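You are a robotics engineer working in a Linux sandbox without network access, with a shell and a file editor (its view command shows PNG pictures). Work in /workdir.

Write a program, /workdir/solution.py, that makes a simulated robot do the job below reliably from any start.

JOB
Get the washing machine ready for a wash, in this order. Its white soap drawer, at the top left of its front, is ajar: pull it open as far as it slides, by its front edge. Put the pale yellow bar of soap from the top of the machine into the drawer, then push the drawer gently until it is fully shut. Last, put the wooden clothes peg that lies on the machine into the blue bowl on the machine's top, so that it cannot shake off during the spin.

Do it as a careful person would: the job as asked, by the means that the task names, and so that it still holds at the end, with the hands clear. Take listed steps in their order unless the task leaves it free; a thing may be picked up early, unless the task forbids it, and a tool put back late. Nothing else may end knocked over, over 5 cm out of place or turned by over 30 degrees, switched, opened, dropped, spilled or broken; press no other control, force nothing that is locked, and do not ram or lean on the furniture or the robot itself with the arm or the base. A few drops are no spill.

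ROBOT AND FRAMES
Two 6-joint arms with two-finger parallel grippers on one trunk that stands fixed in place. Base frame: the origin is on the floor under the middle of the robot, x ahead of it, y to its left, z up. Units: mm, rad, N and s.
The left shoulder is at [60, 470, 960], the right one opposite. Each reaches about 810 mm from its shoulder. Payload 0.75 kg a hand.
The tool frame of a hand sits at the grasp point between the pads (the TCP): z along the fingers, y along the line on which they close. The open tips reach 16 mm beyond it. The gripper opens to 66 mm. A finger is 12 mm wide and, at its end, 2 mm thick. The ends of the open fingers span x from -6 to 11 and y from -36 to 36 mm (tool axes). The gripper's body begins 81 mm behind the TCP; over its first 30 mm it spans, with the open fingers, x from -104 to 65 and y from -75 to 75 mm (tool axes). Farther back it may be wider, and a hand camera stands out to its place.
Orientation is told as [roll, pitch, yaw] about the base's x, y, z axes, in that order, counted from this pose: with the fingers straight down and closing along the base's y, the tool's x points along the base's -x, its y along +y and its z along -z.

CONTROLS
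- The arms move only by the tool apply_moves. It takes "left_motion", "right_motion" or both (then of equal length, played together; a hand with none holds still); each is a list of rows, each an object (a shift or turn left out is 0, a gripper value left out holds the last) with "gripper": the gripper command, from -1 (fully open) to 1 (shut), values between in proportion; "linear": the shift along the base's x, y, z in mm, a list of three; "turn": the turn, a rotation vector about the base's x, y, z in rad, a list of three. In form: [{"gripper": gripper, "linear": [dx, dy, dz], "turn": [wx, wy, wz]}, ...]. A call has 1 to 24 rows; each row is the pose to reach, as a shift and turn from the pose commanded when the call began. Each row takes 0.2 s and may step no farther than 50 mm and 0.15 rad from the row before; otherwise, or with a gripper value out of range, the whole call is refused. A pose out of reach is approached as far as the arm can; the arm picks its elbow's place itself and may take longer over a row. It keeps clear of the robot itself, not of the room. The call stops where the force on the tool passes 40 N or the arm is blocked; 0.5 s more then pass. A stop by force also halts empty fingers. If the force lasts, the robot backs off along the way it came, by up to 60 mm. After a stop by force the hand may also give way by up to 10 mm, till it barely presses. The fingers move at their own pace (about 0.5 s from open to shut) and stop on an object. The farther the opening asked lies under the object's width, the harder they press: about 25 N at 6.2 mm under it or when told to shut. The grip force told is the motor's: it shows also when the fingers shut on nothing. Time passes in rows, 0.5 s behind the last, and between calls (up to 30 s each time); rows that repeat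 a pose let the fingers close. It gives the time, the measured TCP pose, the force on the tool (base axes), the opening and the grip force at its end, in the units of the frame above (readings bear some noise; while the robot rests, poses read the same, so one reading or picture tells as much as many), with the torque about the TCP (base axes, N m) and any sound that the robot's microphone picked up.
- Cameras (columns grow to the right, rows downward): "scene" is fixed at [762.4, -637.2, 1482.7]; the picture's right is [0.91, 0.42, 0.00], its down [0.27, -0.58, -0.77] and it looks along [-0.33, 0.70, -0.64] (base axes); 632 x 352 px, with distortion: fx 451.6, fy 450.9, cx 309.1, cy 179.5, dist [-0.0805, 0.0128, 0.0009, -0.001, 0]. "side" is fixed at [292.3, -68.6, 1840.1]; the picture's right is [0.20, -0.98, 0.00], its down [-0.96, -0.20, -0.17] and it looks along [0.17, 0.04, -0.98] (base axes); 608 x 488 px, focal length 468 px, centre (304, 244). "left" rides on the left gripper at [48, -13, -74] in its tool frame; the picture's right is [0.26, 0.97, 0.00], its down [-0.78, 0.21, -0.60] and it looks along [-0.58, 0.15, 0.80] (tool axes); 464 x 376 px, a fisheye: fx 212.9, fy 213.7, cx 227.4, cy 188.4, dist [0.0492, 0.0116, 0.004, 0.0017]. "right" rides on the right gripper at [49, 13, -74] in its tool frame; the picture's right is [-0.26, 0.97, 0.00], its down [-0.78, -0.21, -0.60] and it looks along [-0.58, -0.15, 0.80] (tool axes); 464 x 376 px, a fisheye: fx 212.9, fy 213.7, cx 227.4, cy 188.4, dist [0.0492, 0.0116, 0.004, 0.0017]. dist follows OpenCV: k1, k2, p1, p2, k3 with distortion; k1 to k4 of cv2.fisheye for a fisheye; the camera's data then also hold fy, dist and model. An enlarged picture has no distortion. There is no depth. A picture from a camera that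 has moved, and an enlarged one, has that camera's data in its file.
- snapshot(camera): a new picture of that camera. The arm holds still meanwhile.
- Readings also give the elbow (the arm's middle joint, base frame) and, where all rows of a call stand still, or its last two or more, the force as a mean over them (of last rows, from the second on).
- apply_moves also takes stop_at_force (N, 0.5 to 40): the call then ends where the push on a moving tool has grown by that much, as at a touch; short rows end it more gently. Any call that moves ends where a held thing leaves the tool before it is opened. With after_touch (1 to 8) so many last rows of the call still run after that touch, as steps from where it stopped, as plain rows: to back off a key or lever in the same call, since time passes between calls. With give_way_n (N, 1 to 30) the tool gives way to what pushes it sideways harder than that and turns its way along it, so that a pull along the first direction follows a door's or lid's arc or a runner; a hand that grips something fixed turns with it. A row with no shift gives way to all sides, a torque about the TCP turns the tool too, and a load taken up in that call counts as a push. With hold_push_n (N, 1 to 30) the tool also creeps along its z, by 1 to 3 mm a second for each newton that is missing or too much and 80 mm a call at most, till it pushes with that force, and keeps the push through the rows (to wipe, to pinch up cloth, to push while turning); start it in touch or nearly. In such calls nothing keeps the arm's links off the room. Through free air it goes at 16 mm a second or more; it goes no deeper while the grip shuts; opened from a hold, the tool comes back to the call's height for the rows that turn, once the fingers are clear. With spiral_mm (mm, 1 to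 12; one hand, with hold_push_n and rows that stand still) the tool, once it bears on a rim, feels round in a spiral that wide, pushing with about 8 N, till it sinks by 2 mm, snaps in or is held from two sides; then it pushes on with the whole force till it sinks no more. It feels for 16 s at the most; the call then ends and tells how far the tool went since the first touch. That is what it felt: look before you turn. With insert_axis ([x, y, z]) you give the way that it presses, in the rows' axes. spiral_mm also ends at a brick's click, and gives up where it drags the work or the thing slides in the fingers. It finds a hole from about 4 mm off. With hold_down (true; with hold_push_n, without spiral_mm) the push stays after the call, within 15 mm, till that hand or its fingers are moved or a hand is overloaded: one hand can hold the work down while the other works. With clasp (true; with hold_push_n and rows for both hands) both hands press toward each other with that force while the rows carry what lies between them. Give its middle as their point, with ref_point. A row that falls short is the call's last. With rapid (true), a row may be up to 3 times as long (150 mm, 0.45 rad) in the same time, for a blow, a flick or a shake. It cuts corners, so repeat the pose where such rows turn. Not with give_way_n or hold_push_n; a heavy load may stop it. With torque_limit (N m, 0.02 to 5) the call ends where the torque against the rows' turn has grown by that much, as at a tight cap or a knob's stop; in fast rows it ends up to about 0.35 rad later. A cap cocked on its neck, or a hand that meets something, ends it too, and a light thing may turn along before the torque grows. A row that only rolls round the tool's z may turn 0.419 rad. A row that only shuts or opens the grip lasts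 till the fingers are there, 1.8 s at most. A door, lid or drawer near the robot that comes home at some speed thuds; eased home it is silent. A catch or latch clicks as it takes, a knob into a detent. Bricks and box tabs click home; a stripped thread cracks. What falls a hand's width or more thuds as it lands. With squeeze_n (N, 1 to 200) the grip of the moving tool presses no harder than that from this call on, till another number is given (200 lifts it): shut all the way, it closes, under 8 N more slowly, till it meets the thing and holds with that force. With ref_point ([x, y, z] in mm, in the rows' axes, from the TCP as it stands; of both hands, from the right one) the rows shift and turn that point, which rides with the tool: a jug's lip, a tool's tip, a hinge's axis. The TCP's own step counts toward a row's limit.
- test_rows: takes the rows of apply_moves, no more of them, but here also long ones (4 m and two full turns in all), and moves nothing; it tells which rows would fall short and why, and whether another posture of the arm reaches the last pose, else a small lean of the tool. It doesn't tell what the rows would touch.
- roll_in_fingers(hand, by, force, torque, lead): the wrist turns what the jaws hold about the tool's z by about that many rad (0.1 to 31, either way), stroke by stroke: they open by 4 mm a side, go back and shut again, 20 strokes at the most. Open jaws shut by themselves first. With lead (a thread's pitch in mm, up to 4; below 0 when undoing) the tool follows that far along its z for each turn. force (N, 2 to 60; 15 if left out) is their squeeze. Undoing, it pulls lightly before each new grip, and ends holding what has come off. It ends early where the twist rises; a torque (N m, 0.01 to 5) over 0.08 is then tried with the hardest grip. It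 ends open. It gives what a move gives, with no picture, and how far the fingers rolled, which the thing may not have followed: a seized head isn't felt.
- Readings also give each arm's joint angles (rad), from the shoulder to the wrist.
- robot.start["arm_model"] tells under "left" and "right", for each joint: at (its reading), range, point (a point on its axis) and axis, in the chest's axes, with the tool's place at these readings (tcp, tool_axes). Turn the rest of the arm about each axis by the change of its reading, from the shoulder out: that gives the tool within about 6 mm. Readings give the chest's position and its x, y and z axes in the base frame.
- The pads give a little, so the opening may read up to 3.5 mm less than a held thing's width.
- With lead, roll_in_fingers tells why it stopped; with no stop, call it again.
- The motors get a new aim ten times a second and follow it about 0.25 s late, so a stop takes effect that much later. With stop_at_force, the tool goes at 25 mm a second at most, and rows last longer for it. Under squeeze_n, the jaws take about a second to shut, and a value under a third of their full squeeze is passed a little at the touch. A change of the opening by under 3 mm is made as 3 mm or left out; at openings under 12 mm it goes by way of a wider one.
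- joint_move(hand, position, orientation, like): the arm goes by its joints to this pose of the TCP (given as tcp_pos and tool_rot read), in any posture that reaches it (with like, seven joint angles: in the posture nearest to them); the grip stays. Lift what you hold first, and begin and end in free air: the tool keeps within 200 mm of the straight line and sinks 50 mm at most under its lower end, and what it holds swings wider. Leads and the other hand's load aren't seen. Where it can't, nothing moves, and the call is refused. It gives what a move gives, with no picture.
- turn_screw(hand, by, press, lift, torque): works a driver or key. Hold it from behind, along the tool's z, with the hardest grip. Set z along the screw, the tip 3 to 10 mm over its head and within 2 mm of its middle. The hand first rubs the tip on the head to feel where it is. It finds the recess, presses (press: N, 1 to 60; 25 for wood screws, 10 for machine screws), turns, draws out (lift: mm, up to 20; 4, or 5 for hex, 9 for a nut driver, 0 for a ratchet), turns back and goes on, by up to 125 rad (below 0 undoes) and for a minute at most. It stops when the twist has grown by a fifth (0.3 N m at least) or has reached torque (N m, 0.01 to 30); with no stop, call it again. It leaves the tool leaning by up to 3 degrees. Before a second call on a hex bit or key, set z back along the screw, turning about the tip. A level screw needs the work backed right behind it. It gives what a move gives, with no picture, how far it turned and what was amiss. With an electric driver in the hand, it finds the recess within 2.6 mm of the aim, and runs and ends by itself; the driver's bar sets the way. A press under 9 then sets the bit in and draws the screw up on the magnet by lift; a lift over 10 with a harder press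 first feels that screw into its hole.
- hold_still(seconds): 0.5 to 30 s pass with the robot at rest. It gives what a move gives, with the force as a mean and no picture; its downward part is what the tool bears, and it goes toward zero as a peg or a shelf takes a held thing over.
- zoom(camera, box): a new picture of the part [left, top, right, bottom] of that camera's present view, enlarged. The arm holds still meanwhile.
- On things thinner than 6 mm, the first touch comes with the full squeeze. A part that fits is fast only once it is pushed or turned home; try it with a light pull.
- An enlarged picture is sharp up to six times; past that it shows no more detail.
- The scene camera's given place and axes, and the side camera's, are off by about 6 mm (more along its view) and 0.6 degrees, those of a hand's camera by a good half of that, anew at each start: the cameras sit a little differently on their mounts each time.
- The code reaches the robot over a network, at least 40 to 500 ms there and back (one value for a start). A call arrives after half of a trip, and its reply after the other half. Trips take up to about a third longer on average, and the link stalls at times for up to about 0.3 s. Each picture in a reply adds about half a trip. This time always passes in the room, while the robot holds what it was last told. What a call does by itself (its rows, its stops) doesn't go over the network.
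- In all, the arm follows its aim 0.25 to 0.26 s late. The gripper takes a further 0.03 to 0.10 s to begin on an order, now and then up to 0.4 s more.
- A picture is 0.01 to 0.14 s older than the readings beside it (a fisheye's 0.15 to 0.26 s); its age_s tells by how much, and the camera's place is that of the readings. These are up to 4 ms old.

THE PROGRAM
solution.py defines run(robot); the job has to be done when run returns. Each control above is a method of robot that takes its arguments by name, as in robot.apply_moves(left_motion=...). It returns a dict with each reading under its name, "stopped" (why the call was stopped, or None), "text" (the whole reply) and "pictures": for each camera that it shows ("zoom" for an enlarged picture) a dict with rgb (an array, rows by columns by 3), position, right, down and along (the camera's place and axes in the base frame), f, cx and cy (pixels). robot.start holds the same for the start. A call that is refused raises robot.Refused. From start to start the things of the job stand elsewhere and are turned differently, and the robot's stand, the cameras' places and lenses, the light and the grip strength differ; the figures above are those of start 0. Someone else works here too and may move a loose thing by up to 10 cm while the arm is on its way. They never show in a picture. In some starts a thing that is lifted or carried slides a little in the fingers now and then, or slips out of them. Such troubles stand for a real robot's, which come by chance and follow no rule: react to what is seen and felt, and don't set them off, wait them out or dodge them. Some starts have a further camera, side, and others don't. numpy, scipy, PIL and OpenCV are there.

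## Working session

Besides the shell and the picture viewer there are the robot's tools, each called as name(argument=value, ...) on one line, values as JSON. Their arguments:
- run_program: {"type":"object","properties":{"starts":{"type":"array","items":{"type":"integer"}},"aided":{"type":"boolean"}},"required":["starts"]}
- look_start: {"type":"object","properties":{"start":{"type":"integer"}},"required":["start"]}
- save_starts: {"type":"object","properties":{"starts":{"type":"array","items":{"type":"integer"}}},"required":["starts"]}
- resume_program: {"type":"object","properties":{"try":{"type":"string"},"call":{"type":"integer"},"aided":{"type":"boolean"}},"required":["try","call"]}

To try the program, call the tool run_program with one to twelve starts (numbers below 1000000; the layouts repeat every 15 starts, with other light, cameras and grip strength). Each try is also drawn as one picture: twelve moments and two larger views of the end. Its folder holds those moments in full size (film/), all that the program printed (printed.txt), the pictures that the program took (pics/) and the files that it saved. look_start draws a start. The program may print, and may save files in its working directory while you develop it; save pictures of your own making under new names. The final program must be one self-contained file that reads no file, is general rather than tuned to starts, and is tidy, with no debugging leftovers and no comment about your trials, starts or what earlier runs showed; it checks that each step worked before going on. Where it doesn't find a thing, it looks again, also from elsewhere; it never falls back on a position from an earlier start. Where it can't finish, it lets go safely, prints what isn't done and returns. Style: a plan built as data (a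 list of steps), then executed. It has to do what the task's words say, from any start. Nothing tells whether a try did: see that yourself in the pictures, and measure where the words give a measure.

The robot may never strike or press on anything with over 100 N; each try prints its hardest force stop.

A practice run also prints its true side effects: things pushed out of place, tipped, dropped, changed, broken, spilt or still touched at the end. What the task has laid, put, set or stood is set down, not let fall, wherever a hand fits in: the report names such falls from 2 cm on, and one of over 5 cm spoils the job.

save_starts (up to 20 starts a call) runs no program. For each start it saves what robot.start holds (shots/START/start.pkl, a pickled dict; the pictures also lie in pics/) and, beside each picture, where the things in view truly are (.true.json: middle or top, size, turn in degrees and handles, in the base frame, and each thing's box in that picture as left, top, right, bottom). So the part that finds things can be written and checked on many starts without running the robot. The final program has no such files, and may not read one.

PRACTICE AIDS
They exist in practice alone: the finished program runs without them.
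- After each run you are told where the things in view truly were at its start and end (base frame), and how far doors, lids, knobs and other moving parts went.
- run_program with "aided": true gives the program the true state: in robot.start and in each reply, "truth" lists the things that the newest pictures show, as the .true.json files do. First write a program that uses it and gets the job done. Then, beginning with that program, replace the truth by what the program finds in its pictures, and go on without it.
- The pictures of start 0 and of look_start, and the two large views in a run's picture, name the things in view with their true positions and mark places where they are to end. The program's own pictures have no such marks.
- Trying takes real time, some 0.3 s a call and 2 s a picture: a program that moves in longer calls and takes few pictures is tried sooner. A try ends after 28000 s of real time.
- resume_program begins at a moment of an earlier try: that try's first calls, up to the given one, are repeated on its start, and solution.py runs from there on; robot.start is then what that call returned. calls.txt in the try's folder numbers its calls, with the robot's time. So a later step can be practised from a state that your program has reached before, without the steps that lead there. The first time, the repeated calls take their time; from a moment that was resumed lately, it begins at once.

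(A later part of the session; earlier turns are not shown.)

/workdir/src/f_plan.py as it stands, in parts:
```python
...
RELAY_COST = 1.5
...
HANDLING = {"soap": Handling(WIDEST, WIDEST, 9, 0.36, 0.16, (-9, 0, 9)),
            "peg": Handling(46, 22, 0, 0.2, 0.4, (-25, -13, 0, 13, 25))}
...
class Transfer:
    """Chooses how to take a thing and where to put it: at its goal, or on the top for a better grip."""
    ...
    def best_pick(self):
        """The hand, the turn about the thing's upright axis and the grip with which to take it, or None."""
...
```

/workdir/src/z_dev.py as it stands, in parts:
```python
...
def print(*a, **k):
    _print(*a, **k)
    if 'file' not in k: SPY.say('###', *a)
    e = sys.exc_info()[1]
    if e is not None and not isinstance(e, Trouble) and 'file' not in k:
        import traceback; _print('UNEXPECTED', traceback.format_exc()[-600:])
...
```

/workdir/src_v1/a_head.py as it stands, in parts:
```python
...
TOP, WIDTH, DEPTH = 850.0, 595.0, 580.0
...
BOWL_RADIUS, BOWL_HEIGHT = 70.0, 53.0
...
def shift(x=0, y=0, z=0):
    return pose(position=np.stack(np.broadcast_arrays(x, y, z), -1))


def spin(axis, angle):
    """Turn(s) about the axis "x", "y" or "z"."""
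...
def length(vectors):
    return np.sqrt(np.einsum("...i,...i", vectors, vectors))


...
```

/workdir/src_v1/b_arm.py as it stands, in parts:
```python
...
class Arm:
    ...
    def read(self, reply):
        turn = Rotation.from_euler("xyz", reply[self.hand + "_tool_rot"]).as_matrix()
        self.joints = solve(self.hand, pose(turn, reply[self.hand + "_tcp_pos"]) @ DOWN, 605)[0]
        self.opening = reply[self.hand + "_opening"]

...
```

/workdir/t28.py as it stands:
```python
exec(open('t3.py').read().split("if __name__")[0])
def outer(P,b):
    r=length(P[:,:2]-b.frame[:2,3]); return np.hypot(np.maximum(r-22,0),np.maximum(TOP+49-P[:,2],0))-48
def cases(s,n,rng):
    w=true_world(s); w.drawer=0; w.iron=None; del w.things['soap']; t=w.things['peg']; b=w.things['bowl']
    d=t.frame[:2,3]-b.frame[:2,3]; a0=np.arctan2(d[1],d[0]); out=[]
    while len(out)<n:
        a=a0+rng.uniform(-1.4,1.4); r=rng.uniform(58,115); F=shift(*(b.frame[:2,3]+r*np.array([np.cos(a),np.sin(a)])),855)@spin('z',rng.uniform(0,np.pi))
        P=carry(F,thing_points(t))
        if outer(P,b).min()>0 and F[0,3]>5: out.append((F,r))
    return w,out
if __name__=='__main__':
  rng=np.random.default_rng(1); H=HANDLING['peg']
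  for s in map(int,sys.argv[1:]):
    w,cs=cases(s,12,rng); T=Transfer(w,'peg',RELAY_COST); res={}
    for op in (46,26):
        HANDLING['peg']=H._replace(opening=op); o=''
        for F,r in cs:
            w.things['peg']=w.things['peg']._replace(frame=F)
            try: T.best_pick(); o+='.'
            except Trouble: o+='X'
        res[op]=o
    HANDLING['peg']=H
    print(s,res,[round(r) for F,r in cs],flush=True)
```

```bash
cd /workdir; cat src/h_job.py src/z_dev.py; cat build.sh dv
```

```text
# ---------------------------------------------------------------- the job

PERCHES = ((300, 350, 1150), (330, 250, 1120), (250, 440, 1200))
LOOKOUTS = ((380, 180, 1070), (430, 40, 1060))
INWARD = np.array([1.0, 0, 0])


class Job(Worker):
    """The steps of the job. Each one checks its result and raises Trouble if it has to be tried again."""

    def __init__(self, robot):
        super().__init__(robot)
        self.hard_to_see = []  # things that the hand's camera missed where the other cameras showed them

    def survey(self):
        world = self.world
        for place in PERCHES:
            for hand in HANDS:
                self.hand = hand
                self.glide(inverse(world.machine) @ perch(hand, *place), FREE)
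            self.hand = None
            views = world.locate_machine({camera: self.picture(camera) for camera in self.cameras})
            if views:
                world.spot_iron(views)
                for name in SIZES:
                    world.spot(views, name, sizes=SIZES[name][:1])
                return
        raise Trouble("the machine is not to be seen")

    # The drawer.

    def gauge_drawer(self, *likely):
        """Measure how far the drawer is open with the hand's camera, from a second place if need be."""
        for step in (None, (-20, 0, 30), (45, 0, 0)):
            if step:
                self.glide(shift(*step) @ self.tool, CARRY)
            view, fit = self.look(self.hand, 6, likely)
            if shows_drawer(fit):
                return view
        raise Trouble("the drawer is not to be seen")

    def creep(self, poses, goal, way, patience=np.inf):
        """Press on by these poses until, near the goal, a catch clicks or the tool stalls; tells whether it clicked."""
        arm, stalls, stops = self.arms[self.hand], 0, 0
        arm.clicked = False
        for target in poses:
            before = self.tool[:3, 3]
            stopped = bool(self.glide(target, CREEP, touching=True))
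            stops += stopped
            stalls = stalls + 1 if (self.tool[:3, 3] - before) @ way < 1.2 else 0
            if stops > 1 or ((arm.clicked or stopped or stalls >= patience) and self.miss(goal) @ way < 12):
                break
        self.glide(shift(*2 * way) @ self.tool, NEAR, touching=True)
        return arm.clicked

    def slide(self, target):
        """Move the drawer along with the tool."""
        if all(self.glide(target, NEAR, touching=True) for _ in range(3)):
            raise Trouble("the drawer does not slide")

    def open_drawer(self):
        world = self.world
        hand, poses = plan_pull(world)
        self.use(hand)
        self.set_fingers(WIDEST)
        self.travel(poses[0])
        view = self.gauge_drawer(TRAVEL / 5, TRAVEL * 0.6, TRAVEL)
        if world.drawer > TRAVEL - 3:
            return
        world.spot([view], "soap", sizes=[SOAP])
        hand, (_, above, inside, upright, end) = plan_pull(world)
        self.use(hand)
        self.set_fingers(44)
        self.travel(above)
        self.look(hand)
        self.descend(inside)
        self.glide(upright, NEAR / 2, touching=True)
        self.set_fingers(0)
        if not 12 < self.arms[hand].opening < 32:
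            raise Trouble("the fingers missed the drawer's front")
        self.slide(shift(x=15) @ end)
        self.creep(shift(x=np.arange(11, -44, -4)) @ end, end, -INWARD, patience=2)
        world.drawer = min(PANEL.low[0] + 9 - self.tool[0, 3], TRAVEL)
        self.set_fingers(44)
        self.rise(45)
        self.set_fingers(WIDEST)
        self.travel(shift(x=70, z=55) @ self.tool)
        self.gauge_drawer()
        if world.drawer < TRAVEL - 5:
            raise Trouble("the drawer is not fully open")
        world.drawer = TRAVEL

    def press_home(self, home):
        """Push the drawer the last of its way; tells whether its catch clicked.

        The wrist gives that push, as friction in the stretched arm takes up much of the force allowed.
        """
        wrist = shift(*carry(home, (0, 0, -HAND))[0])
        swings = wrist @ spin("y", -np.arange(0, 0.3, 0.025)) @ inverse(wrist)
        return self.creep(np.concatenate([shift(x=np.array([-11, -7, -3])), swings]) @ home, home, INWARD)

    def shut_drawer(self):
        world = self.world
        world.things.pop("soap", None)
        hand, poses = plan_push(world)
        self.use(hand)
        self.set_fingers(WIDEST)
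        self.travel(shift(z=30) @ poses[0])
        self.look(hand, 4)
        hand, (above, before, nearly, home) = plan_push(world)
        self.use(hand)
        self.set_fingers(0)
        self.travel(above)
        self.descend(before)
        self.slide(nearly)
        clicked = self.press_home(home) or self.press_home(home)
        world.drawer = max(home[0, 3] - self.tool[0, 3], 0)
        self.glide(shift(x=-25, z=20) @ self.tool, NEAR)
        self.glide(shift(x=-25, z=115) @ home, CARRY)
        self.set_fingers(WIDEST)
        _, fit = self.look(hand, 6)
        if not (world.drawer < 6 if clicked else shows_drawer(fit) and world.drawer < 2.5):
            raise Trouble("the drawer is not fully shut")
        world.drawer = 0

    # The loose things.

    def supports(self, name):
        """Where a thing may lie, with its goal last."""
        world = self.world
        if name == "soap":
            x, y = (PANEL.high[0] - world.drawer, 0), (TRAY.low[1], TRAY.high[1])
            return ON_TOP, Support(TRAY.high[2], x, y, 0.1), Support(TRAY_FLOOR, x, y, 0.15)
        if name == "peg" and "bowl" in world.things:
            return ON_TOP, Support(TOP + 10, *(world.things["bowl"].frame[:2, 3, None] + (-45, 45)), 0.15)
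        return ON_TOP,

    def sight(self, name):
        """Look for a thing with all cameras as they stand."""
        views = [view for view, fit in map(self.look, self.cameras) if fit]
        return self.world.spot(views, name, self.supports(name))

    def find(self, name):
        """Look for a thing, from further places until it is seen."""
        if self.sight(name):
            return
        lookouts = [(self.hand, PERCHES[0])] if self.hand else []
        lookouts += [(hand, place) for place in LOOKOUTS for hand in ([self.hand] if self.held else HANDS)]
        for hand, place in lookouts:
            self.use(hand)
            self.travel(inverse(self.world.machine) @ perch(hand, *place))
            if self.sight(name):
                return
        raise Trouble(f"the {name} is not to be seen")

    def watch(self, name, view=None):
        """Look at a thing from close by; tells whether it still lies as it did."""
        world, known = self.world, self.world.things[name]
        x, y = known.frame[:2, 3, None] + (-130, 130)
        nearby = [place._replace(x=np.clip(place.x, *x), y=np.clip(place.y, *y)) for place in self.supports(name)]
        if world.spot([view or self.look(self.hand)[0]], name, nearby, [known.size]):
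            seen = world.things[name]
            if (seen.frame @ inverse(known.frame))[0, 0] < 0:
                world.things[name] = seen._replace(frame=seen.frame @ spin("z", np.pi))
            return lie_alike(known, seen)
        if any(lie_alike(known, thing) for thing in self.hard_to_see):
            return True
        self.find(name)
        if lie_alike(known, world.things[name]):
            self.hard_to_see.append(known)
        return False

    def viewpoint(self, tool, back, height):
        """The pose so far back from a grip, raised till the hand's camera is so high over the fingertips' goal."""
        behind = tool @ shift(z=-back)
        lacking = carry(tool, TIP)[0, 2] + height - (behind @ self.world.mount[self.hand])[2, 3]
        return self.over(behind, max(lacking, 0))

    def approach(self, hand, name, grip, far_opening, near_opening):
        """Come up to a pose given in the thing's frame, looking twice; tells whether the thing lies as it did."""
        self.use(hand)
        self.set_fingers(far_opening)
        self.travel(self.viewpoint(self.world.things[name].frame @ grip, 70, 105))
        if not self.watch(name):
            return False
        self.set_fingers(near_opening)
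        self.glide(self.viewpoint(self.world.things[name].frame @ grip, 34, 75), NEAR)
        return self.watch(name)

    def sweep(self, transfer):
        """Set the shut fingers on the top beside the thing and push it some way."""
        things, name = self.world.things, transfer.name
        hand, (*_, beside, over_end) = transfer.best_sweep()
        way, grip = (over_end - beside)[:2, 3], inverse(things[name].frame) @ beside
        if self.approach(hand, name, grip, 0, 0):
            beside[:2, 3] = (things[name].frame @ grip)[:2, 3]
            self.descend(beside, slack=12, press=3)
            self.glide(shift(*way, -2) @ beside, NEAR / 2, touching=True)
            self.rise(30)

    def pick(self, transfer):
        """Take the thing as planned; tells whether it did, which it does not if the thing lies otherwise."""
        world, name, choice = self.world, transfer.name, transfer.best_pick()
        if choice is None:
            self.sweep(transfer)
            raise Trouble(f"the {name} lay where there was no room or reach to grip it")
        hand, turn, grip = choice
        if not self.approach(hand, name, turn @ grip, WIDEST, HANDLING[name].opening):
            return False
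        thing = world.things[name]
        tool = thing.frame @ turn @ grip
        if name == "soap":
            self.descend(tool, tool[:3, 2])
        else:
            self.descend(tool, slack=12, press=4)
        self.set_fingers(0)
        if not self.holds(thing):
            raise Trouble(f"the fingers missed the {name}")
        short = (tool - self.tool)[:3, 3] @ (thing.frame @ turn)[:3, 0]
        self.held = thing._replace(frame=inverse(grip) @ shift(x=short))
        self.glide(self.over(self.tool, 30), NEAR * 1.5)
        self.look(hand)
        return True

    def put_down(self, transfer):
        """Set the held thing down at its goal or, for a better grip, on the top; tells whether at its goal."""
        world, name = self.world, transfer.name
        for _ in range(4):
            rest, final = transfer.best_rest(self.hand, inverse(self.held.frame))
            in_tray, in_bowl = final and name == "soap", final and name == "peg"
            rim = TRAY.high[2] if in_tray else TOP + BOWL_HEIGHT * in_bowl
            height = max(rim + 21 - carry(rest, vertices(self.held))[:, 2].min(), 30)
            tool = rest @ inverse(self.held.frame)
            hover = shift(z=height) @ tool if in_tray else self.over(tool, height)
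            # The soap is not carried over the floor.
            self.travel(hover, [shift(x=-rest[0, 3], z=40) @ hover] if in_tray and self.tool[0, 3] > 0 else [])
            view, _ = self.look(self.hand, 3)
            if not in_bowl or self.watch("bowl", view):
                break
        else:
            raise Trouble("the bowl does not stay in its place")
        way = (tool - hover)[:3, 3]
        rest, final = transfer.best_rest(self.hand, inverse(self.held.frame), near=rest)
        slack = np.clip(TOP + BOWL_HEIGHT + 4 - rest[2, 3], 8, 24) if in_bowl else 12
        self.descend(rest @ inverse(self.held.frame), unit(way), slack, 3)
        world.things[name], self.held = self.held._replace(frame=rest), None
        self.set_fingers(min(world.things[name].size[1] + 16, HANDLING[name].release))
        self.glide(shift(*-way) @ self.tool, NEAR * 1.5)
        self.set_fingers(WIDEST)
        return final

    def at_goal(self, name):
        x, y, z = self.world.things[name].frame[:3, 3]
        if name == "soap":
            return z < TRAY.high[2] - 30
        return length(self.world.things["bowl"].frame[:2, 3] - (x, y)) < 50

    def bring(self, name):
        """Bring the soap into the drawer or the peg into the bowl."""
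        world = self.world
        for needed in ("bowl", name):
            if needed not in world.things:
                self.find(needed)
        relay_cost = RELAY_COST
        for _ in range(8):
            if not self.held and self.at_goal(name):
                return
            transfer = Transfer(world, name, relay_cost)
            if self.held or self.pick(transfer):
                final = self.put_down(transfer)
                view, _ = self.look(self.hand)
                for shown in ("bowl", name) if final and name == "peg" else (name,):
                    self.watch(shown, view)
                relay_cost += 0.8
        raise Trouble(f"the {name} did not get to its place")

    # Clearing up.

    def back_off(self):
        """Let go of the drawer, if that is held, and take the hand up and clear."""
        if self.hand and self.tool[2, 3] < TOP + 65:
            if not self.held:
                self.glide(self.tool, NEAR, touching=True)
                self.set_fingers(min(self.arms[self.hand].opening + 16, WIDEST))
            self.rise(TOP + 80 - self.tool[2, 3])

    def recover(self, name=None):
        self.back_off()
        if name and not self.held:
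            self.set_fingers(WIDEST)
            self.find(name)

    def finish(self):
        """Set down on the top what is still held, and park."""
        self.back_off()
        if self.held:
            transfer = Transfer(self.world, self.held.name, RELAY_COST)
            transfer.give_up()
            self.put_down(transfer)
        self.use(None)


Step = namedtuple("Step", "text action things tries")
PLAN = [
    Step("find the machine and the things on it", Job.survey, (), 2),
    Step("pull the soap drawer fully open", Job.open_drawer, (), 4),
    Step("put the soap into the drawer", Job.bring, ("soap",), 7),
    Step("push the drawer shut", Job.shut_drawer, (), 4),
    Step("put the peg into the bowl", Job.bring, ("peg",), 7),
]


def carry_out(job, step):
    for attempt in range(step.tries):
        try:
            if attempt:
                job.recover(*step.things)
            step.action(job, *step.things)
            return True
        except Exception as trouble:  # a refused call or a failed computation is met in the same way
            print(f"{step.text}: {trouble}")
    return False


def run(robot):
    job = Job(robot)
    left_to_do = list(PLAN)
    while left_to_do and carry_out(job, left_to_do[0]):
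        print("done:", left_to_do.pop(0).text)
    for step in left_to_do:
        print("NOT done:", step.text)
    if not carry_out(job, Step("let go and park the hands", Job.finish, (), 3)):
        print("NOT done: let go and park the hands")


# ================================================================ development only
import pickle, time, sys
np.set_printoptions(suppress=True, precision=1, linewidth=220)
NAMES = {'soap': 'home-made soap bar', 'peg': 'clothes peg', 'bowl': 'bowl'}
class Spy:
    def __init__(s, robot):
        s.r, s.Refused, s.start = robot, robot.Refused, robot.start
        if 'left' not in s.start['pictures'] or 'scene' not in s.start['pictures'] or 'right' not in s.start['pictures']:
            robot.apply_moves(left_motion=[{'gripper': -1.0}] * 3, right_motion=[{'gripper': -1.0}] * 3)
            now = robot.hold_still(seconds=0.5); shots = [robot.snapshot(camera=c) for c in ('scene', 'right', 'left', 'side')]
            s.start = robot.start = dict(now, pictures={k: v for r in shots for k, v in r['pictures'].items()}, truth=[t for r in shots for t in r.get('truth', [])])
        if NO_SIDE: s.start['pictures'].pop('side', None)
        s.th = {t['name']: t for t in robot.start.get('truth', [])}; s.n = 0; s.t = 0; s.log = []; s.out = open('dev.txt', 'w'); s.last = {}
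        d = s.th.get('washing machine soap drawer'); s.M = None
        if d:
            R = spin('z', np.arctan2(-d['axis'][1], -d['axis'][0])); h = np.array(d['handles'][0], float); h[2] = 0
            s.M = shift(*h) @ R @ shift(64 + d['now'] - 40, 107.5, 0)
    def say(s, *a): print(f'[{s.n} t{s.t:.0f}]', *a, file=s.out, flush=True)
    def got(s, r):
        s.n += 1; s.t = r.get('t', s.t)
        for t in r.get('truth', []): s.th[t['name']] = t
        return r
    def apply_moves(s, **k):
        r = s.got(s.r.apply_moves(**k)); s.last = r
        extra = [l for l in r['text'].split('\n') if 'sound' in l.lower() or 'heard' in l.lower()]
        if r['stopped'] or extra: s.say('STOP' if r['stopped'] else '', r['stopped'], extra, {k: v for k, v in r.items() if 'hear' in k or 'sound' in k})
        return r
    def snapshot(s, **k): return s.got(s.r.snapshot(**k))
    def true(s, n):
        t = s.th.get(NAMES[n])
        return None if t is None or s.M is None else inverse(s.M) @ shift(*t['centre']) @ spin('z', np.radians(t['yaw']))
def _yaw(T): return np.degrees(np.arctan2(T[1, 0], T[0, 0]))
def _ang(G):
    y, l, r = Rotation.from_matrix((G @ inverse(DOWN))[:3, :3]).as_euler('ZYX'); return f'y{y:.2f} l{-l:.2f} r{r:.2f}'
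def _wrap(cls, name, after):
    f = getattr(cls, name)
    def g(self, *a, **k):
        out = f(self, *a, **k); after(self, out, *a, **k); return out
    setattr(cls, name, g)
def _terr(t):
    T = SPY.true(t.name)
    return '' if T is None else f'err {t.frame[:3, 3] - T[:3, 3]} {(_yaw(t.frame) - _yaw(T) + 90) % 180 - 90:.0f} tilt {SPY.th[NAMES[t.name]].get("tilt")}'
def _look(j, out, c, *a, **k):
    v, f = out; w = j.world; E = inverse(SPY.M) @ w.machine if SPY.M is not None else np.eye(4)
    SPY.say('look', c, f'{f.found.sum()}/{len(f.found)} sl {f.found[f.slides].sum()}/{f.slides.sum()} ch {f.change[:3]} {np.degrees(f.change[3:6])}' if f else 'NOFIT',
            f'd {w.drawer:.1f}/{SPY.th.get("washing machine soap drawer", {}).get("now")}')
    if j.held and c == j.hand:
        SPY.say('   held', _ang(inverse(j.held.frame)), carry(inverse(j.held.frame), TIP)[0], _terr(j.held._replace(frame=j.tool @ j.held.frame)))
def _picture(j, p, c):
    import copy as cp
    w = cp.copy(j.world); st = {k: cp.deepcopy(v) for k, v in w.__dict__.items() if k not in ('arms', 'finger_pictures', 'things')}
    SPY.log.append(dict(n=SPY.n, camera=c, picture=p, world=st, things={k: tuple(v) for k, v in w.things.items()}, held=j.held and tuple(j.held), hand=j.hand,
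                        arms={h: (a.joints, a.opening) for h, a in j.arms.items()}, truth=dict(SPY.th), M=SPY.M))
def _spot(w, ok, views, name, *a, **k):
    SPY.say('spot', name, len(views), (w.things[name].frame[:3, 3], w.things[name].size, _terr(w.things[name])) if ok else 'NOT FOUND')
def _glide(j, out, target, speed, touching=False):
    SPY.say('  glide', j.hand[0], target[:3, 3], 'miss', j.miss(target), 'T' if touching else '', 'F', np.array(SPY.last.get(j.hand + '_force')))
def _travel(j, out, target, via=()): SPY.say('travel', j.hand, target[:3, 3], _ang(target), 'miss', j.miss(target), f'span {j.world.joints_for(j.hand, target)[1]:.0f}')
_wrap(Worker, 'look', _look); _wrap(Worker, 'picture', _picture); _wrap(World, 'spot', _spot); _wrap(Worker, 'glide', _glide); _wrap(Worker, 'travel', _travel)
_wrap(Arm, 'grip', lambda a, out, o: SPY.say('grip', o, '->', a.opening))
_wrap(World, 'locate_machine', lambda w, out, p: SPY.say('locate', len(out), w.state[:3], f'{np.degrees(w.state[3]):.1f}', None if SPY.M is None else SPY.M[:2, 3], f'd {w.drawer:.1f}'))
_wrap(Transfer, 'best_sweep', lambda t, out: SPY.say('DRAG', out[0], carry(out[1][2], TIP)[0], carry(out[1][3], TIP)[0], _ang(out[1][2]), 'true', SPY.true(t.name)[:3, 3], _yaw(SPY.true(t.name))))
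_wrap(Job, 'sweep', lambda j, out, t: SPY.say('   DRAGGED to', SPY.true(t.name)[:3, 3], _yaw(SPY.true(t.name))))
_wrap(Transfer, 'best_pick', lambda t, out: out and SPY.say('PICK', t.name, out[0], f'turn {_yaw(out[1]):.0f}', _ang(out[2]), carry(out[2], TIP)[0]))
_wrap(Transfer, 'best_rest', lambda t, out, h, g, **k: SPY.say('REST', out[1], out[0][:3, 3], f'tilt {np.degrees(np.arccos(out[0][2, 2])):.0f}', _ang(out[0] @ g)))
_run, _print = run, print
def print(*a, **k):
    _print(*a, **k)
    if 'file' not in k: SPY.say('###', *a)
    e = sys.exc_info()[1]
    if e is not None and not isinstance(e, Trouble) and 'file' not in k:
        import traceback; _print('UNEXPECTED', traceback.format_exc()[-600:])
def run(robot):
    global SPY
    SPY = Spy(robot)
    try: _run(SPY)
    finally: pickle.dump(SPY.log, open('log.pkl', 'wb'))


INJECT = None
ONLY_PEG = True
_as = World.assume
def _assume(w, *a):
    _as(w, *a)
    if SPY.start['t'] > 5: w.drawer = SPY.th['washing machine soap drawer']['now']
World.assume = _assume
_sd = shows_drawer
def shows_drawer(fit): return fit is not None if SPY.start['t'] > 5 else _sd(fit)
if ONLY_PEG: PLAN = [PLAN[0], PLAN[-1]]
NO_SIDE = False
if INJECT == 'stuck':
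    _de = Worker.descend
    def _descend(j, target, *a, **k):
        if j.held and j.held.name == ('soap' if j.world.state[1] > 190 else 'peg'):
            p = (target @ j.held.frame)[:3, 3]
            if p[2] < 800 or length(p[:2] - j.world.things['bowl'].frame[:2, 3]) < 60: raise Trouble('injected')
        return _de(j, target, *a, **k)
    Worker.descend = _descend
elif INJECT:
    _tr = Worker.travel; _done = []
    def _travel_drop(j, target, via=()):
        hit = j.held and not _done and ((INJECT == 'tray' and len(via)) or (INJECT == 'peg' and j.held.name == 'peg' and length((target @ j.held.frame)[:2, 3] - j.world.things['bowl'].frame[:2, 3]) < 110))
        if not hit: return _tr(j, target, via)
        _done.append(1); rng = np.random.default_rng(int(abs(j.arms['left'].joints).sum() * 1e6))
        share = rng.uniform(0.15, 1)
        if INJECT == 'tray':
            spot = shift(*share * (target - via[0])[:3, 3]) @ via[0]; _tr(j, spot, via)
        else: _tr(j, shift(rng.uniform(-75, 40), rng.uniform(-20, 85), 5) @ target)
        SPY.say('INJECT', share, (j.tool @ j.held.frame)[:3, 3])
        j.arms[j.hand].grip(66); name, j.held = j.held.name, None; j.arms[j.hand].grip(0)
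        SPY.say('   landed', SPY.true(name)[:3, 3], SPY.th[NAMES[name]])
        raise Trouble('injected drop')
    Worker.travel = _travel_drop


FORCE_DRAG = True
if FORCE_DRAG:
    _bp = Transfer.best_pick; _n = []
    def _best_pick(t):
        _n.append(1)
        if len(_n) > 3: raise SystemExit
        t.relay_costs[length(t.relays[:, :3, 3] - t.world.things[t.name].frame[:3, 3]) < 55] = np.inf
        return None
    Transfer.best_pick = _best_pick
    _run2 = run
    def run(robot):
        try: _run2(robot)
        except SystemExit: pass
#!/bin/sh
# build.sh dev|final
cd /workdir
if [ "$1" = final ]; then cat src/[a-y]_*.py > solution.py; else cat src/[a-z]_*.py > solution.py; fi
python3 -c "import solution" && wc -l solution.py
#!/bin/sh
# dv RUN FROM TO [egrep -v pattern]
awk -v a=$2 -v b=$3 '{n=substr($1,2)+0; if(n>=a&&n<=b)print}' $(ls runs/$1/dev.txt 2>/dev/null || ls runs/$1*/dev.txt) | grep -Ev "${4:-^XXX}" | sed 's/  */ /g; s/\[ /[/g; s/ \]/]/g; s/ t[0-9]*\]/]/; s/(array(//; s/(70.0, 50.0, 35.0)/S/; s/(72.0, 12.0, 10.0)//; s/(140.0, 140.0, 53.0)//; s/stopped in row//' | cut -c1-150
```

```bash
cd /workdir; sed -i 's/^FORCE_DRAG = True/FORCE_DRAG = False/' src/z_dev.py; ./build.sh dev; cat o1.txt o2.txt; cat t30.py; ls runs | tail -8
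```

```text
1765 solution.py
0  | NONE r66 ends [77. 68.] reach 693 behind -51 c4/0s | NONE r88 ends [ 62. 116.] reach 770 behind -74 c16/0s
1  | NONE r58 ends [65. 66.] reach 745 behind -21 | NONE r94 ends [115.  80.] reach 750 behind -20 | NONE r96 ends [126.  66.] reach 800 behind 31 c6/0s | NONE r73 ends [80. 78.] reach 794 behind 27 | NONE r94 ends [ 88. 109.] reach 779 behind 9 c12/0s
2  | NONE r73 ends [92. 62.] reach 638 behind 72 c11/0s c6/0s | NONE r81 ends [98. 72.] reach 638 behind 71
3  c6/0s | NONE r69 ends [71. 79.] reach 642 behind 62 c6/0s
4  c4/0s c4/0s | NONE r85 ends [ 60. 112.] reach 719 behind 83
5  | NONE r80 ends [76. 94.] reach 618 behind 79 c1/0s c10/0s | NONE r65 ends [69. 74.] reach 568 behind 26
6  c0/0s | NONE r93 ends [ 76. 116.] reach 712 behind 86
[98, 27, 14]
7  | NONE r101 ends [ 87. 121.] reach 690 behind 92 c0/0s c1/0s | NONE r67 ends [74. 73.] reach 628 behind 29 c11/0s | NONE r95 ends [106.  92.] reach 680 behind 82
8  | NONE r69 ends [72. 78.] reach 669 behind -64 | NONE r62 ends [67. 70.] reach 679 behind -54 c6/0s | NONE r94 ends [ 78. 116.] reach 736 behind -3
9  | NONE r73 ends [92. 63.] reach 612 behind 72 c0/0s
10  c14/0s
11  | NONE r87 ends [ 61. 115.] reach 703 behind 67 c2/0s c6/0s | NONE r85 ends [ 59. 112.] reach 706 behind 71
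12  c6/0s c6/0s
13  | NONE r85 ends [ 64. 111.] reach 711 behind 4 | NONE r70 ends [76. 76.] reach 729 behind 24 c1/0s
14  c2/0s c6/0s
[112, 24, 11]
exec(open('t28.py').read().split("if __name__=='__main__':\n  rng")[0])
rng=np.random.default_rng(1); tot=[0,0,0]
for s in map(int,sys.argv[1:]):
    w,cs=cases(s,14,rng); T=Transfer(w,'peg',RELAY_COST); o=''; b=w.things['bowl'].frame[:3,3]
    for F,r in cs:
        w.things['peg']=w.things['peg']._replace(frame=F); tot[0]+=1
        if T.best_pick(): continue
        tot[1]+=1; t=time.time()
        try: h,S=T.best_sweep(); o+=f' c{crowding(w,S,hand_points(0)).max():.0f}/{time.time()-t:.0f}s'
        except Trouble:
            tot[2]+=1; sh=[carry(inverse(w.machine),SHOULDERS[h])[0] for h in HANDS]; d=[length((F[:3,3]-q)[:2]) for q in sh]; k=np.argmin(d)
            E=carry(F,[(-30,0,0),(30,0,0)])
            o+=f' | NONE r{r:.0f} ends {length((E-b)[:,:2]).round()} reach {d[k]:.0f} behind {(F[:3,3]-b)[:2]@unit((b-sh[k])[:2]):.0f}'
    print(s,o,flush=True)
print(tot)
033_start222
034_start222
035_start222
036_start222
037_start222
038_start92
038_start94
038_start96
```

resume_program(try="032_start222", call=110, aided=true)

```text
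start 222: the program ran to its end; ended at 232 s after 12 calls; force stops 0; side effects: peg was dropped, not set down; clothes peg was let fall 9 cm into its place; picture: runs/039_start222/film.png
truly, at the start (base frame, mm): washing machine soap drawer middle [461.0, 44.0, 770.0], slid to 40.0 (shut 0.0, open 200.0); home-made soap bar middle [618.0, 173.0, 867.0], turned 5.0 degrees; clothes peg middle [522.0, -11.0, 855.0], turned -6.0 degrees; bowl middle [692.0, -72.0, 877.0], turned -77.0 degrees; washing machine program dial middle [552.0, -120.0, 776.0], turned to -0.0 degrees (shut 0.0, open 315.0)
truly, at the end (base frame, mm): washing machine soap drawer middle [489.0, 73.0, 770.0], slid to 0.0 (shut 0.0, open 200.0); clothes peg middle [654.0, -6.0, 855.0], turned -146.0 degrees; bowl middle [692.0, -72.0, 877.0], turned -77.0 degrees
truly, parts that move: washing machine soap drawer slides from 0 (shut) to 200 (open) mm: 40 at the start, 0 to 40 on the way, 0 at the end; washing machine program dial turns from 0 (shut) to 315 (open) degrees: -0 at the start, -0 to -0 on the way, -0 at the end; washing machine power button slides from 0 (shut) to 2 (open) mm: -0 at the start, -0 to -0 on the way, -0 at the end; iron heat dial turns from 0 (shut) to 270 (open) degrees: 0 at the start, 0 to 0 on the way, 0 at the end; washing machine start button slides from 0 (shut) to 2 (open) mm: -0 at the start, -0 to -0 on the way, -0 at the end
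~~~~~^^^^^^^^^^^^^^
  File "solution.py", line 1592, in recover
    self.set_fingers(WIDEST)
    ~~~~~~~~~~~~~~~~^^^^^^^^
  File "solution.py", line 1274, in set_fingers
    if abs(self.arms[self.hand].opening - opening) > 1:
           ~~~~~~~~~^^^^^^^^^^^
KeyError: None

put the peg into the bowl: None
UNEXPECTED Traceback (most recent call last):
  File "solution.py", line 1619, in carry_out
    job.recover(*step.things)
    ~~~~~~~~~~~^^^^^^^^^^^^^^
  File "solution.py", line 1592, in recover
    self.set_fingers(WIDEST)
    ~~~~~~~~~~~~~~~~^^^^^^^^
  File "solution.py", line 1274, in set_fingers
    if abs(self.arms[self.hand].opening - opening) > 1:
           ~~~~~~~~~^^^^^^^^^^^
KeyError: None

put the peg into the bowl: None
UNEXPECTED Traceback (most recent call last):
  File "solution.py", line 1619, in carry_out
    job.recover(*step.things)
    ~~~~~~~~~~~^^^^^^^^^^^^^^
  File "solution.py", line 1592, in recover
    self.set_fingers(WIDEST)
    ~~~~~~~~~~~~~~~~^^^^^^^^
  File "solution.py", line 1274, in set_fingers
    if abs(self.arms[self.hand].opening - opening) > 1:
           ~~~~~~~~~^^^^^^^^^^^
KeyError: None

put the peg into the bowl: None
UNEXPECTED Traceback (most recent call last):
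  File "solution.py", line 1619, in carry_out
    job.recover(*step.things)
    ~~~~~~~~~~~^^^^^^^^^^^^^^
  File "solution.py", line 1592, in recover
    self.set_fingers(WIDEST)
    ~~~~~~~~~~~~~~~~^^^^^^^^
  File "solution.py", line 1274, in set_fingers
    if abs(self.arms[self.hand].opening - opening) > 1:
           ~~~~~~~~~^^^^^^^^^^^
KeyError: None

put the peg into the bowl: None
UNEXPECTED Traceback (most recent call last):
  File "solution.py", line 1619, in carry_out
    job.recover(*step.things)
    ~~~~~~~~~~~^^^^^^^^^^^^^^
  File "solution.py", line 1592, in recover
    self.set_fingers(WIDEST)
    ~~~~~~~~~~~~~~~~^^^^^^^^
  File "solution.py", line 1274, in set_fingers
    if abs(self.arms[self.hand].opening - opening) > 1:
           ~~~~~~~~~^^^^^^^^^^^
KeyError: None

put the peg into the bowl: None
UNEXPECTED Traceback (most recent call last):
  File "solution.py", line 1619, in carry_out
    job.recover(*step.things)
    ~~~~~~~~~~~^^^^^^^^^^^^^^
  File "solution.py", line 1592, in recover
    self.set_fingers(WIDEST)
    ~~~~~~~~~~~~~~~~^^^^^^^^
  File "solution.py", line 1274, in set_fingers
    if abs(self.arms[self.hand].opening - opening) > 1:
           ~~~~~~~~~^^^^^^^^^^^
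KeyError: None

NOT done: put the peg into the bowl
```

```bash
cd /workdir; ./dv 039_start222 0 200 | head -30; head -5 runs/039_start222/printed.txt
```

```text
[1] glide l [295.5 354.1 1165.2] miss [0.5 0.6 1.2] F [8.6 -1.3 10.7]
[2] glide r [295.5 -354.1 1165.2] miss [-0.5 -0.2 6.1] F [8.5 4.6 4.9]
[6] locate 4 [348.5 91.7 -0.4] 45.3 [353. 94.] d 1.8
[6] spot soap 4 NOT FOUND
[6] spot peg 4 [139.1, -283.4, 855.3]), (72.0, 13.0, 10.0), 'err [-3. 0.2 0.3] -0 tilt 180')
[6] spot bowl 4 [119.9, -355.6, 879.1]), , 'err [-2.5 1.5 2.1] -58 tilt 0')
[6] ### done: find the machine and the things on it
[6] ### put the peg into the bowl: no hand has the room and reach for it
[6] ### put the peg into the bowl: None
[6] ### put the peg into the bowl: None
[6] ### put the peg into the bowl: None
[6] ### put the peg into the bowl: None
[6] ### put the peg into the bowl: None
[6] ### put the peg into the bowl: None
[6] ### NOT done: put the peg into the bowl
done: find the machine and the things on it
put the peg into the bowl: no hand has the room and reach for it
put the peg into the bowl: None
UNEXPECTED Traceback (most recent call last):
  File "solution.py", line 1619, in carry_out
```

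View /workdir/runs/039_start222/film.png

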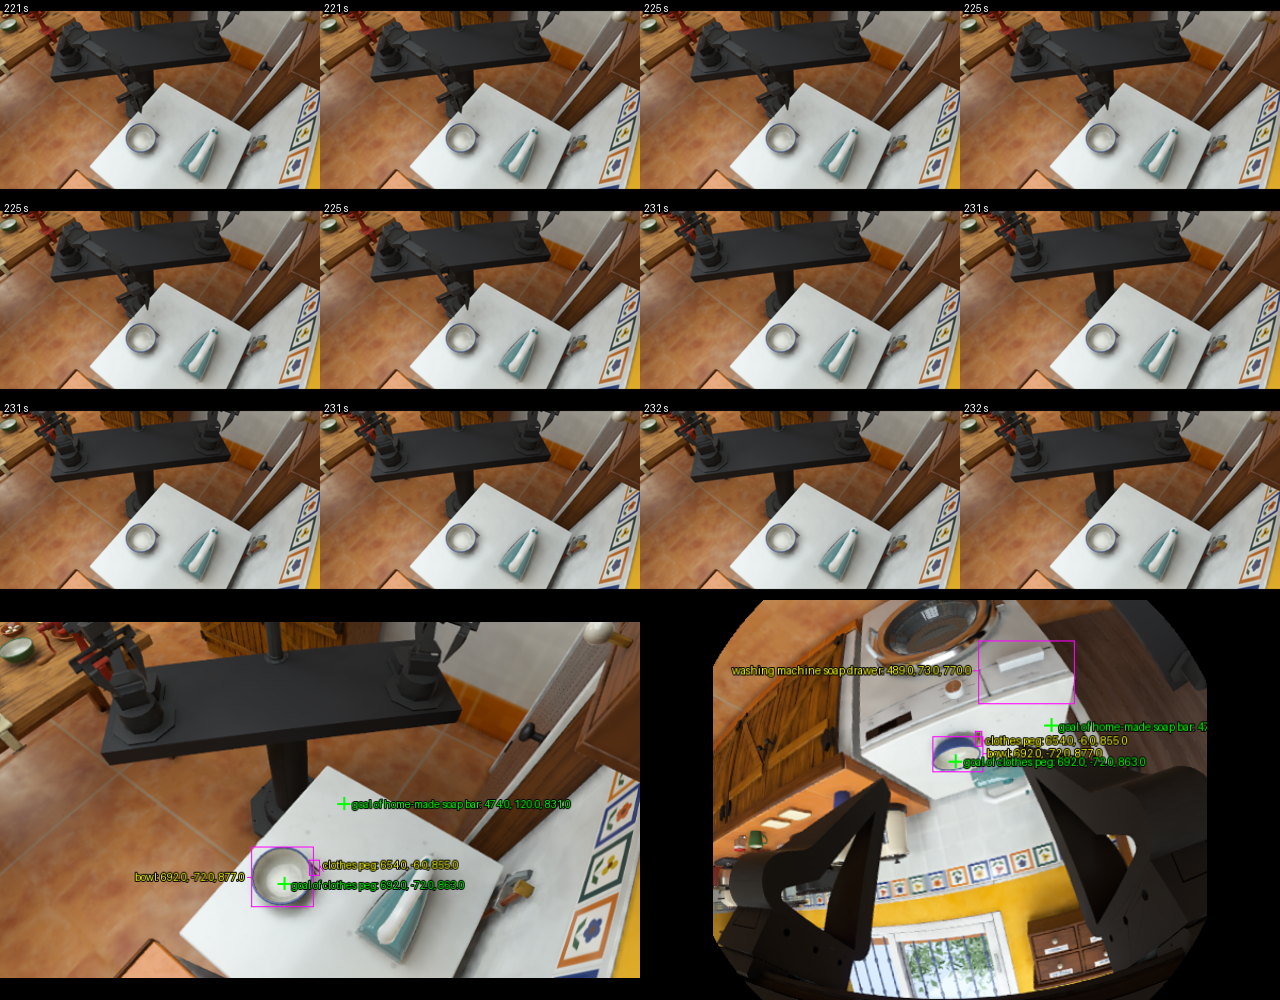

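```bash
cd /workdir; cat t28.py; echo ------; cat t29.py; echo -----; cat tp.py | head -50; echo ----; grep -n "bowl\|BOWL" src/c_view.py src/d_find.py | head -40; grep -n "def finger_slices" -A16 src/*.py
```

```text
exec(open('t3.py').read().split("if __name__")[0])
def outer(P,b):
    r=length(P[:,:2]-b.frame[:2,3]); return np.hypot(np.maximum(r-22,0),np.maximum(TOP+49-P[:,2],0))-48
def cases(s,n,rng):
    w=true_world(s); w.drawer=0; w.iron=None; del w.things['soap']; t=w.things['peg']; b=w.things['bowl']
    d=t.frame[:2,3]-b.frame[:2,3]; a0=np.arctan2(d[1],d[0]); out=[]
    while len(out)<n:
        a=a0+rng.uniform(-1.4,1.4); r=rng.uniform(58,115); F=shift(*(b.frame[:2,3]+r*np.array([np.cos(a),np.sin(a)])),855)@spin('z',rng.uniform(0,np.pi))
        P=carry(F,thing_points(t))
        if outer(P,b).min()>0 and F[0,3]>5: out.append((F,r))
    return w,out
if __name__=='__main__':
  rng=np.random.default_rng(1); H=HANDLING['peg']
  for s in map(int,sys.argv[1:]):
    w,cs=cases(s,12,rng); T=Transfer(w,'peg',RELAY_COST); res={}
    for op in (46,26):
        HANDLING['peg']=H._replace(opening=op); o=''
        for F,r in cs:
            w.things['peg']=w.things['peg']._replace(frame=F)
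            try: T.best_pick(); o+='.'
            except Trouble: o+='X'
        res[op]=o
    HANDLING['peg']=H
    print(s,res,[round(r) for F,r in cs],flush=True)
------
exec(open('t28.py').read().split("if __name__=='__main__':\n  rng")[0])
rng=np.random.default_rng(1)
for s in map(int,sys.argv[1:]):
    w,cs=cases(s,14,rng); T=Transfer(w,'peg',RELAY_COST); o=''
    for F,r in cs:
        w.things['peg']=w.things['peg']._replace(frame=F)
        if T.best_pick(): continue
        t=time.time()
        try:
            h,S=T.best_drag(); o+=f' | r{r:.0f} {h[0]} {ang(S[2])[:11]} d{length((S[3]-S[2])[:3,3]):.0f} s{w.joints_for(h,S)[1].max():.0f} c{crowding(w,S,hand_points(0),("peg",)).max():.0f}'
        except Trouble: o+=f' | r{r:.0f} NONE'
    print(s,o,flush=True)
-----
# offline helpers
import pickle,json,glob,time,sys
exec(''.join(open(f).read() for f in sorted(glob.glob('/workdir/src/[a-y]_*.py'))))
from mont import montage
import geo,trk
np.set_printoptions(suppress=True,precision=1,linewidth=220)
def MF(s): return pose(*trk.MF(s))
def reading(st,h): return pose(Rotation.from_euler('xyz',st[h+'_tool_rot']).as_matrix(),st[h+'_tcp_pos'])@DOWN
def draw(view,P,col,im=None,z=2):
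    if im is None:
        im=cv2.resize(np.ascontiguousarray(view.rgb.astype(np.uint8)[:,:,::-1]),None,fx=z,fy=z,interpolation=cv2.INTER_CUBIC); im[cv2.resize(view.blind,None,fx=z,fy=z)>0]//=2
    for p in view.project(P): cv2.circle(im,(int(np.clip((p[0]+.5)*z,-99,9999)),int(np.clip((p[1]+.5)*z,-99,9999))),2,col,-1)
    return im
NAMES={'soap':'home-made soap bar','peg':'clothes peg','bowl':'bowl'}
def true_pose(th,n,M):
    t=th[NAMES[n]]; return inverse(M)@shift(*t['centre'])@spin('z',np.radians(t['yaw']))
class Fake:
    def __init__(s,st): s.start=st
def world_from(st):
    r=Fake(st); arms={h:Arm(r,h) for h in HANDS}; return World(arms,st['pictures'])
def yaw_of(T): return np.degrees(np.arctan2(T[1,0],T[0,0]))
def terr(thing,T):
    return np.r_[thing.frame[:2,3]-T[:2,3],(yaw_of(thing.frame)-yaw_of(T)+90)%180-90 if thing.name!='bowl' else 0]
class FA:
    def __init__(s,j,o): s.joints,s.opening=j,o
def logged(e):
    import copy as cp
    w=World.__new__(World); w.__dict__.update(cp.deepcopy(e['world'])); w.arms={h:FA(*a) for h,a in e['arms'].items()}
    w.things={k:Thing(*v) for k,v in e['things'].items()}; w.finger_pictures={h:[] for h in HANDS}
    return w
def load(run): return pickle.load(open((glob.glob(f'/workdir/runs/{run}/log.pkl')+glob.glob(f'/workdir/runs/{run}*/log.pkl'))[0],'rb'))
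def show(run,ns,out='view/a.png',cols=3,z=2):
    ims=[];lab=[]
    for e in load(run):
        if e['n'] not in ns: continue
        w=logged(e); v=w.view(e['camera'],e['picture'])
        if e['held']: 
            t=Thing(*e['held']); v.blind|=v.cover(carry(w.tool(e['hand'])@t.frame,thing_points(t)),8)
        f=w.register(e['camera'],v,6)
        P,T,O,S=machine_outline(v.eye,w.drawer); im=draw(v,P,(0,0,255),z=z)
        ims.append(im); lab.append(f"{e['n']} "+(f'{f.found.sum()}/{len(f.found)}' if f else 'nofit'))
    montage(ims,cols,620,500,out,lab)
def prep(e):
    w=logged(e); v=w.view(e['camera'],e['picture'])
    b=v.blind.copy()
    if e['held'] and e['camera']==e['hand']:
        t=Thing(*e['held']); v.blind|=v.cover(carry(w.tool(e['hand'])@t.frame,thing_points(t)),8)
    f=w.register(e['camera'],v,2); v.blind=b
    return w,v,f
def crop_thing(e,name,half=110,z=2):
----
src/d_find.py:49:              "bowl": (blue - np.maximum(red, green)) / (blue + 0.1) / 0.25,
src/d_find.py:60:         "peg": (PEG,), "bowl": ((2 * BOWL_RADIUS, 2 * BOWL_RADIUS, BOWL_HEIGHT),)}
src/d_find.py:78:    aligned = first.name == "bowl" or abs(between[0, 0]) > np.cos(0.25)
src/d_find.py:98:    """The outline function of a thing; for the bowl, the line where its white inside meets the blue rim."""
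src/d_find.py:100:        if thing.name == "bowl":
src/d_find.py:101:            points = ring(BOWL_RADIUS - 4.5, BOWL_HEIGHT / 2 - 2.5, 60)
src/d_find.py:113:    if name == "bowl":
src/d_find.py:114:        return ring(BOWL_RADIUS - 2, BOWL_HEIGHT / 2 - 2, 20), ring(BOWL_RADIUS - 22, BOWL_HEIGHT / 2 - 2, 8)
src/d_find.py:173:    yaws = np.zeros(1) if name == "bowl" else np.radians(np.arange(0, 180, 9))
src/d_find.py:177:        if name != "bowl":
src/d_find.py:204:    mask = (images["iron"] > 0.5) & (images["bowl"] < 0.5 * images["iron"]) & (view.blind == 0)
src/c_view.py:204:def finger_slices(opening):
src/c_view.py-205-    """Convex pieces that make up the two fingers, as corner points in the tool frame."""
src/c_view.py-206-    # Back from the tip: z, far and near x, inner and outer y.
src/c_view.py-207-    sections = ((16, -1.2, 8.5, 0, 2.3), (-10, -10.5, 14, 2.4, 13), (-35, -19, 19, 4.8, 23),
src/c_view.py-208-                (-46, -23, 32, 5.8, 25), (-60, -28, 32, 7.2, 25), (-85, -28, 20, 7.2, 42))
src/c_view.py-209-    rings = [corners((far, inner, z), (near, outer, z))[::2] + (0, opening / 2, 0)
src/c_view.py-210-             for z, far, near, inner, outer in sections]
src/c_view.py-211-    return [np.vstack([a + (b - a) * share for share in (0, 0.5, 1)]) * (1, side, 1)
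src/c_view.py-212-            for side in (-1, 1) for a, b in zip(rings, rings[1:])]
src/c_view.py-213-
src/c_view.py-214-
src/c_view.py-215-def mount_error(view, red):
src/c_view.py-216-    """How far a hand's camera sits from its given place, from the outline of the open fingers.
src/c_view.py-217-
src/c_view.py-218-    The view's frame is the camera's given pose in the tool frame.
src/c_view.py-219-    """
src/c_view.py-220-    edges = []
```

```bash
cd /workdir; cat > t31.py <<'EOF'
exec(open('t28.py').read().split("if __name__=='__main__':\n  rng")[0])
old=bowl_distance
def under(points,bowl):
    radius,height=length(points[...,:2]-bowl.frame[:2,3]),points[...,2]
    wall=np.hypot(np.maximum(radius-22,0),np.maximum(TOP+49-height,0))
    side=np.maximum(42-wall,wall-48); over=height-TOP-BOWL_HEIGHT
    return np.where((side>0)|(over>0),np.hypot(np.maximum(side,0),np.maximum(over,0)),-3)
rng=np.random.default_rng(1); H=HANDLING['peg']; tot={}
for s in map(int,sys.argv[1:]):
    w,cs=cases(s,14,rng); res={}
    if s==12: cs.append((shift(142,-283.6,855)@spin('z',np.radians(-146-45)),76))
    for key,f,op,skew,roll,offs in (('v1',old,46,.4,.2,H.offsets),('u46',under,46,.4,.2,H.offsets),('u28',under,28,.4,.2,H.offsets),('u32w',under,32,.7,.4,(-30,-15,0,15,30))):
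        bowl_distance=f; HANDLING['peg']=H._replace(opening=op,skew=skew,roll=roll,offsets=offs); o=''
        T=Transfer(w,'peg',RELAY_COST)
        for F,r in cs:
            w.things['peg']=w.things['peg']._replace(frame=F)
            o+='.' if T.best_pick() else 'X'
        res[key]=o; tot[key]=tot.get(key,0)+o.count('X')
    print(s,res,flush=True)
print(tot)
EOF
nproc; (python3 t31.py 0 1 2 3 > o1.txt &  python3 t31.py 4 5 6 7 > o2.txt & python3 t31.py 8 9 10 11 > o3.txt & python3 t31.py 12 13 14 > o4.txt; wait); cat o1.txt o2.txt o3.txt o4.txt
```

```text
2
0 {'v1': '....X..X.X...X', 'u46': '.......X.X....', 'u28': '.......X.X....', 'u32w': '.........X....'}
1 {'v1': '.X.XX.X.XX...X', 'u46': '.X.XX.X.XX....', 'u28': '.X.XX.X.XX....', 'u32w': '...XX...XX....'}
2 {'v1': 'X..X...X.....X', 'u46': '.............X', 'u28': 'X..X...X.....X', 'u32w': 'X............X'}
3 {'v1': '..........X.XX', 'u46': '..........X.XX', 'u28': '..........X.XX', 'u32w': '..............'}
{'v1': 18, 'u46': 12, 'u28': 15, 'u32w': 7}
4 {'v1': '...XXXX.X.XX..', 'u46': '...XX.X.X.XX..', 'u28': '...XX...X.XX..', 'u32w': '...X....X.XX..'}
5 {'v1': 'X..X.X..X...X.', 'u46': '.....X........', 'u28': '.....X......X.', 'u32w': 'X.............'}
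6 {'v1': '.....X....X.XX', 'u46': '............X.', 'u28': '............X.', 'u32w': '..............'}
7 {'v1': '.......X.XX...', 'u46': '.......X.XX...', 'u28': '.......X.XX...', 'u32w': '.........XX...'}
{'v1': 19, 'u46': 11, 'u28': 11, 'u32w': 7}
8 {'v1': '..X.X..X.X..XX', 'u46': '..X....X.X..X.', 'u28': '..X....X.X..X.', 'u32w': '..X......X....'}
9 {'v1': '..XX.X..XX....', 'u46': '..X...........', 'u28': '.....X..XX....', 'u32w': '.....X........'}
10 {'v1': 'XX......X.....', 'u46': '........X.....', 'u28': 'X.............', 'u32w': '..............'}
11 {'v1': '.XX....X..XX.X', 'u46': '.......X..XX.X', 'u28': '.X.....X..XX.X', 'u32w': '.......X...X.X'}
{'v1': 20, 'u46': 10, 'u28': 13, 'u32w': 6}
12 {'v1': '.X....X.X..X..X', 'u46': '........X..X..X', 'u28': '........X..X...', 'u32w': '........X..X...'}
13 {'v1': '.....X..X.X...', 'u46': '.....X..X.X...', 'u28': '.....X..X.X...', 'u32w': '.....X..X.X...'}
14 {'v1': 'XX.....X....X.', 'u46': 'X.............', 'u28': 'X.............', 'u32w': '..............'}
{'v1': 12, 'u46': 7, 'u28': 6, 'u32w': 5}
```

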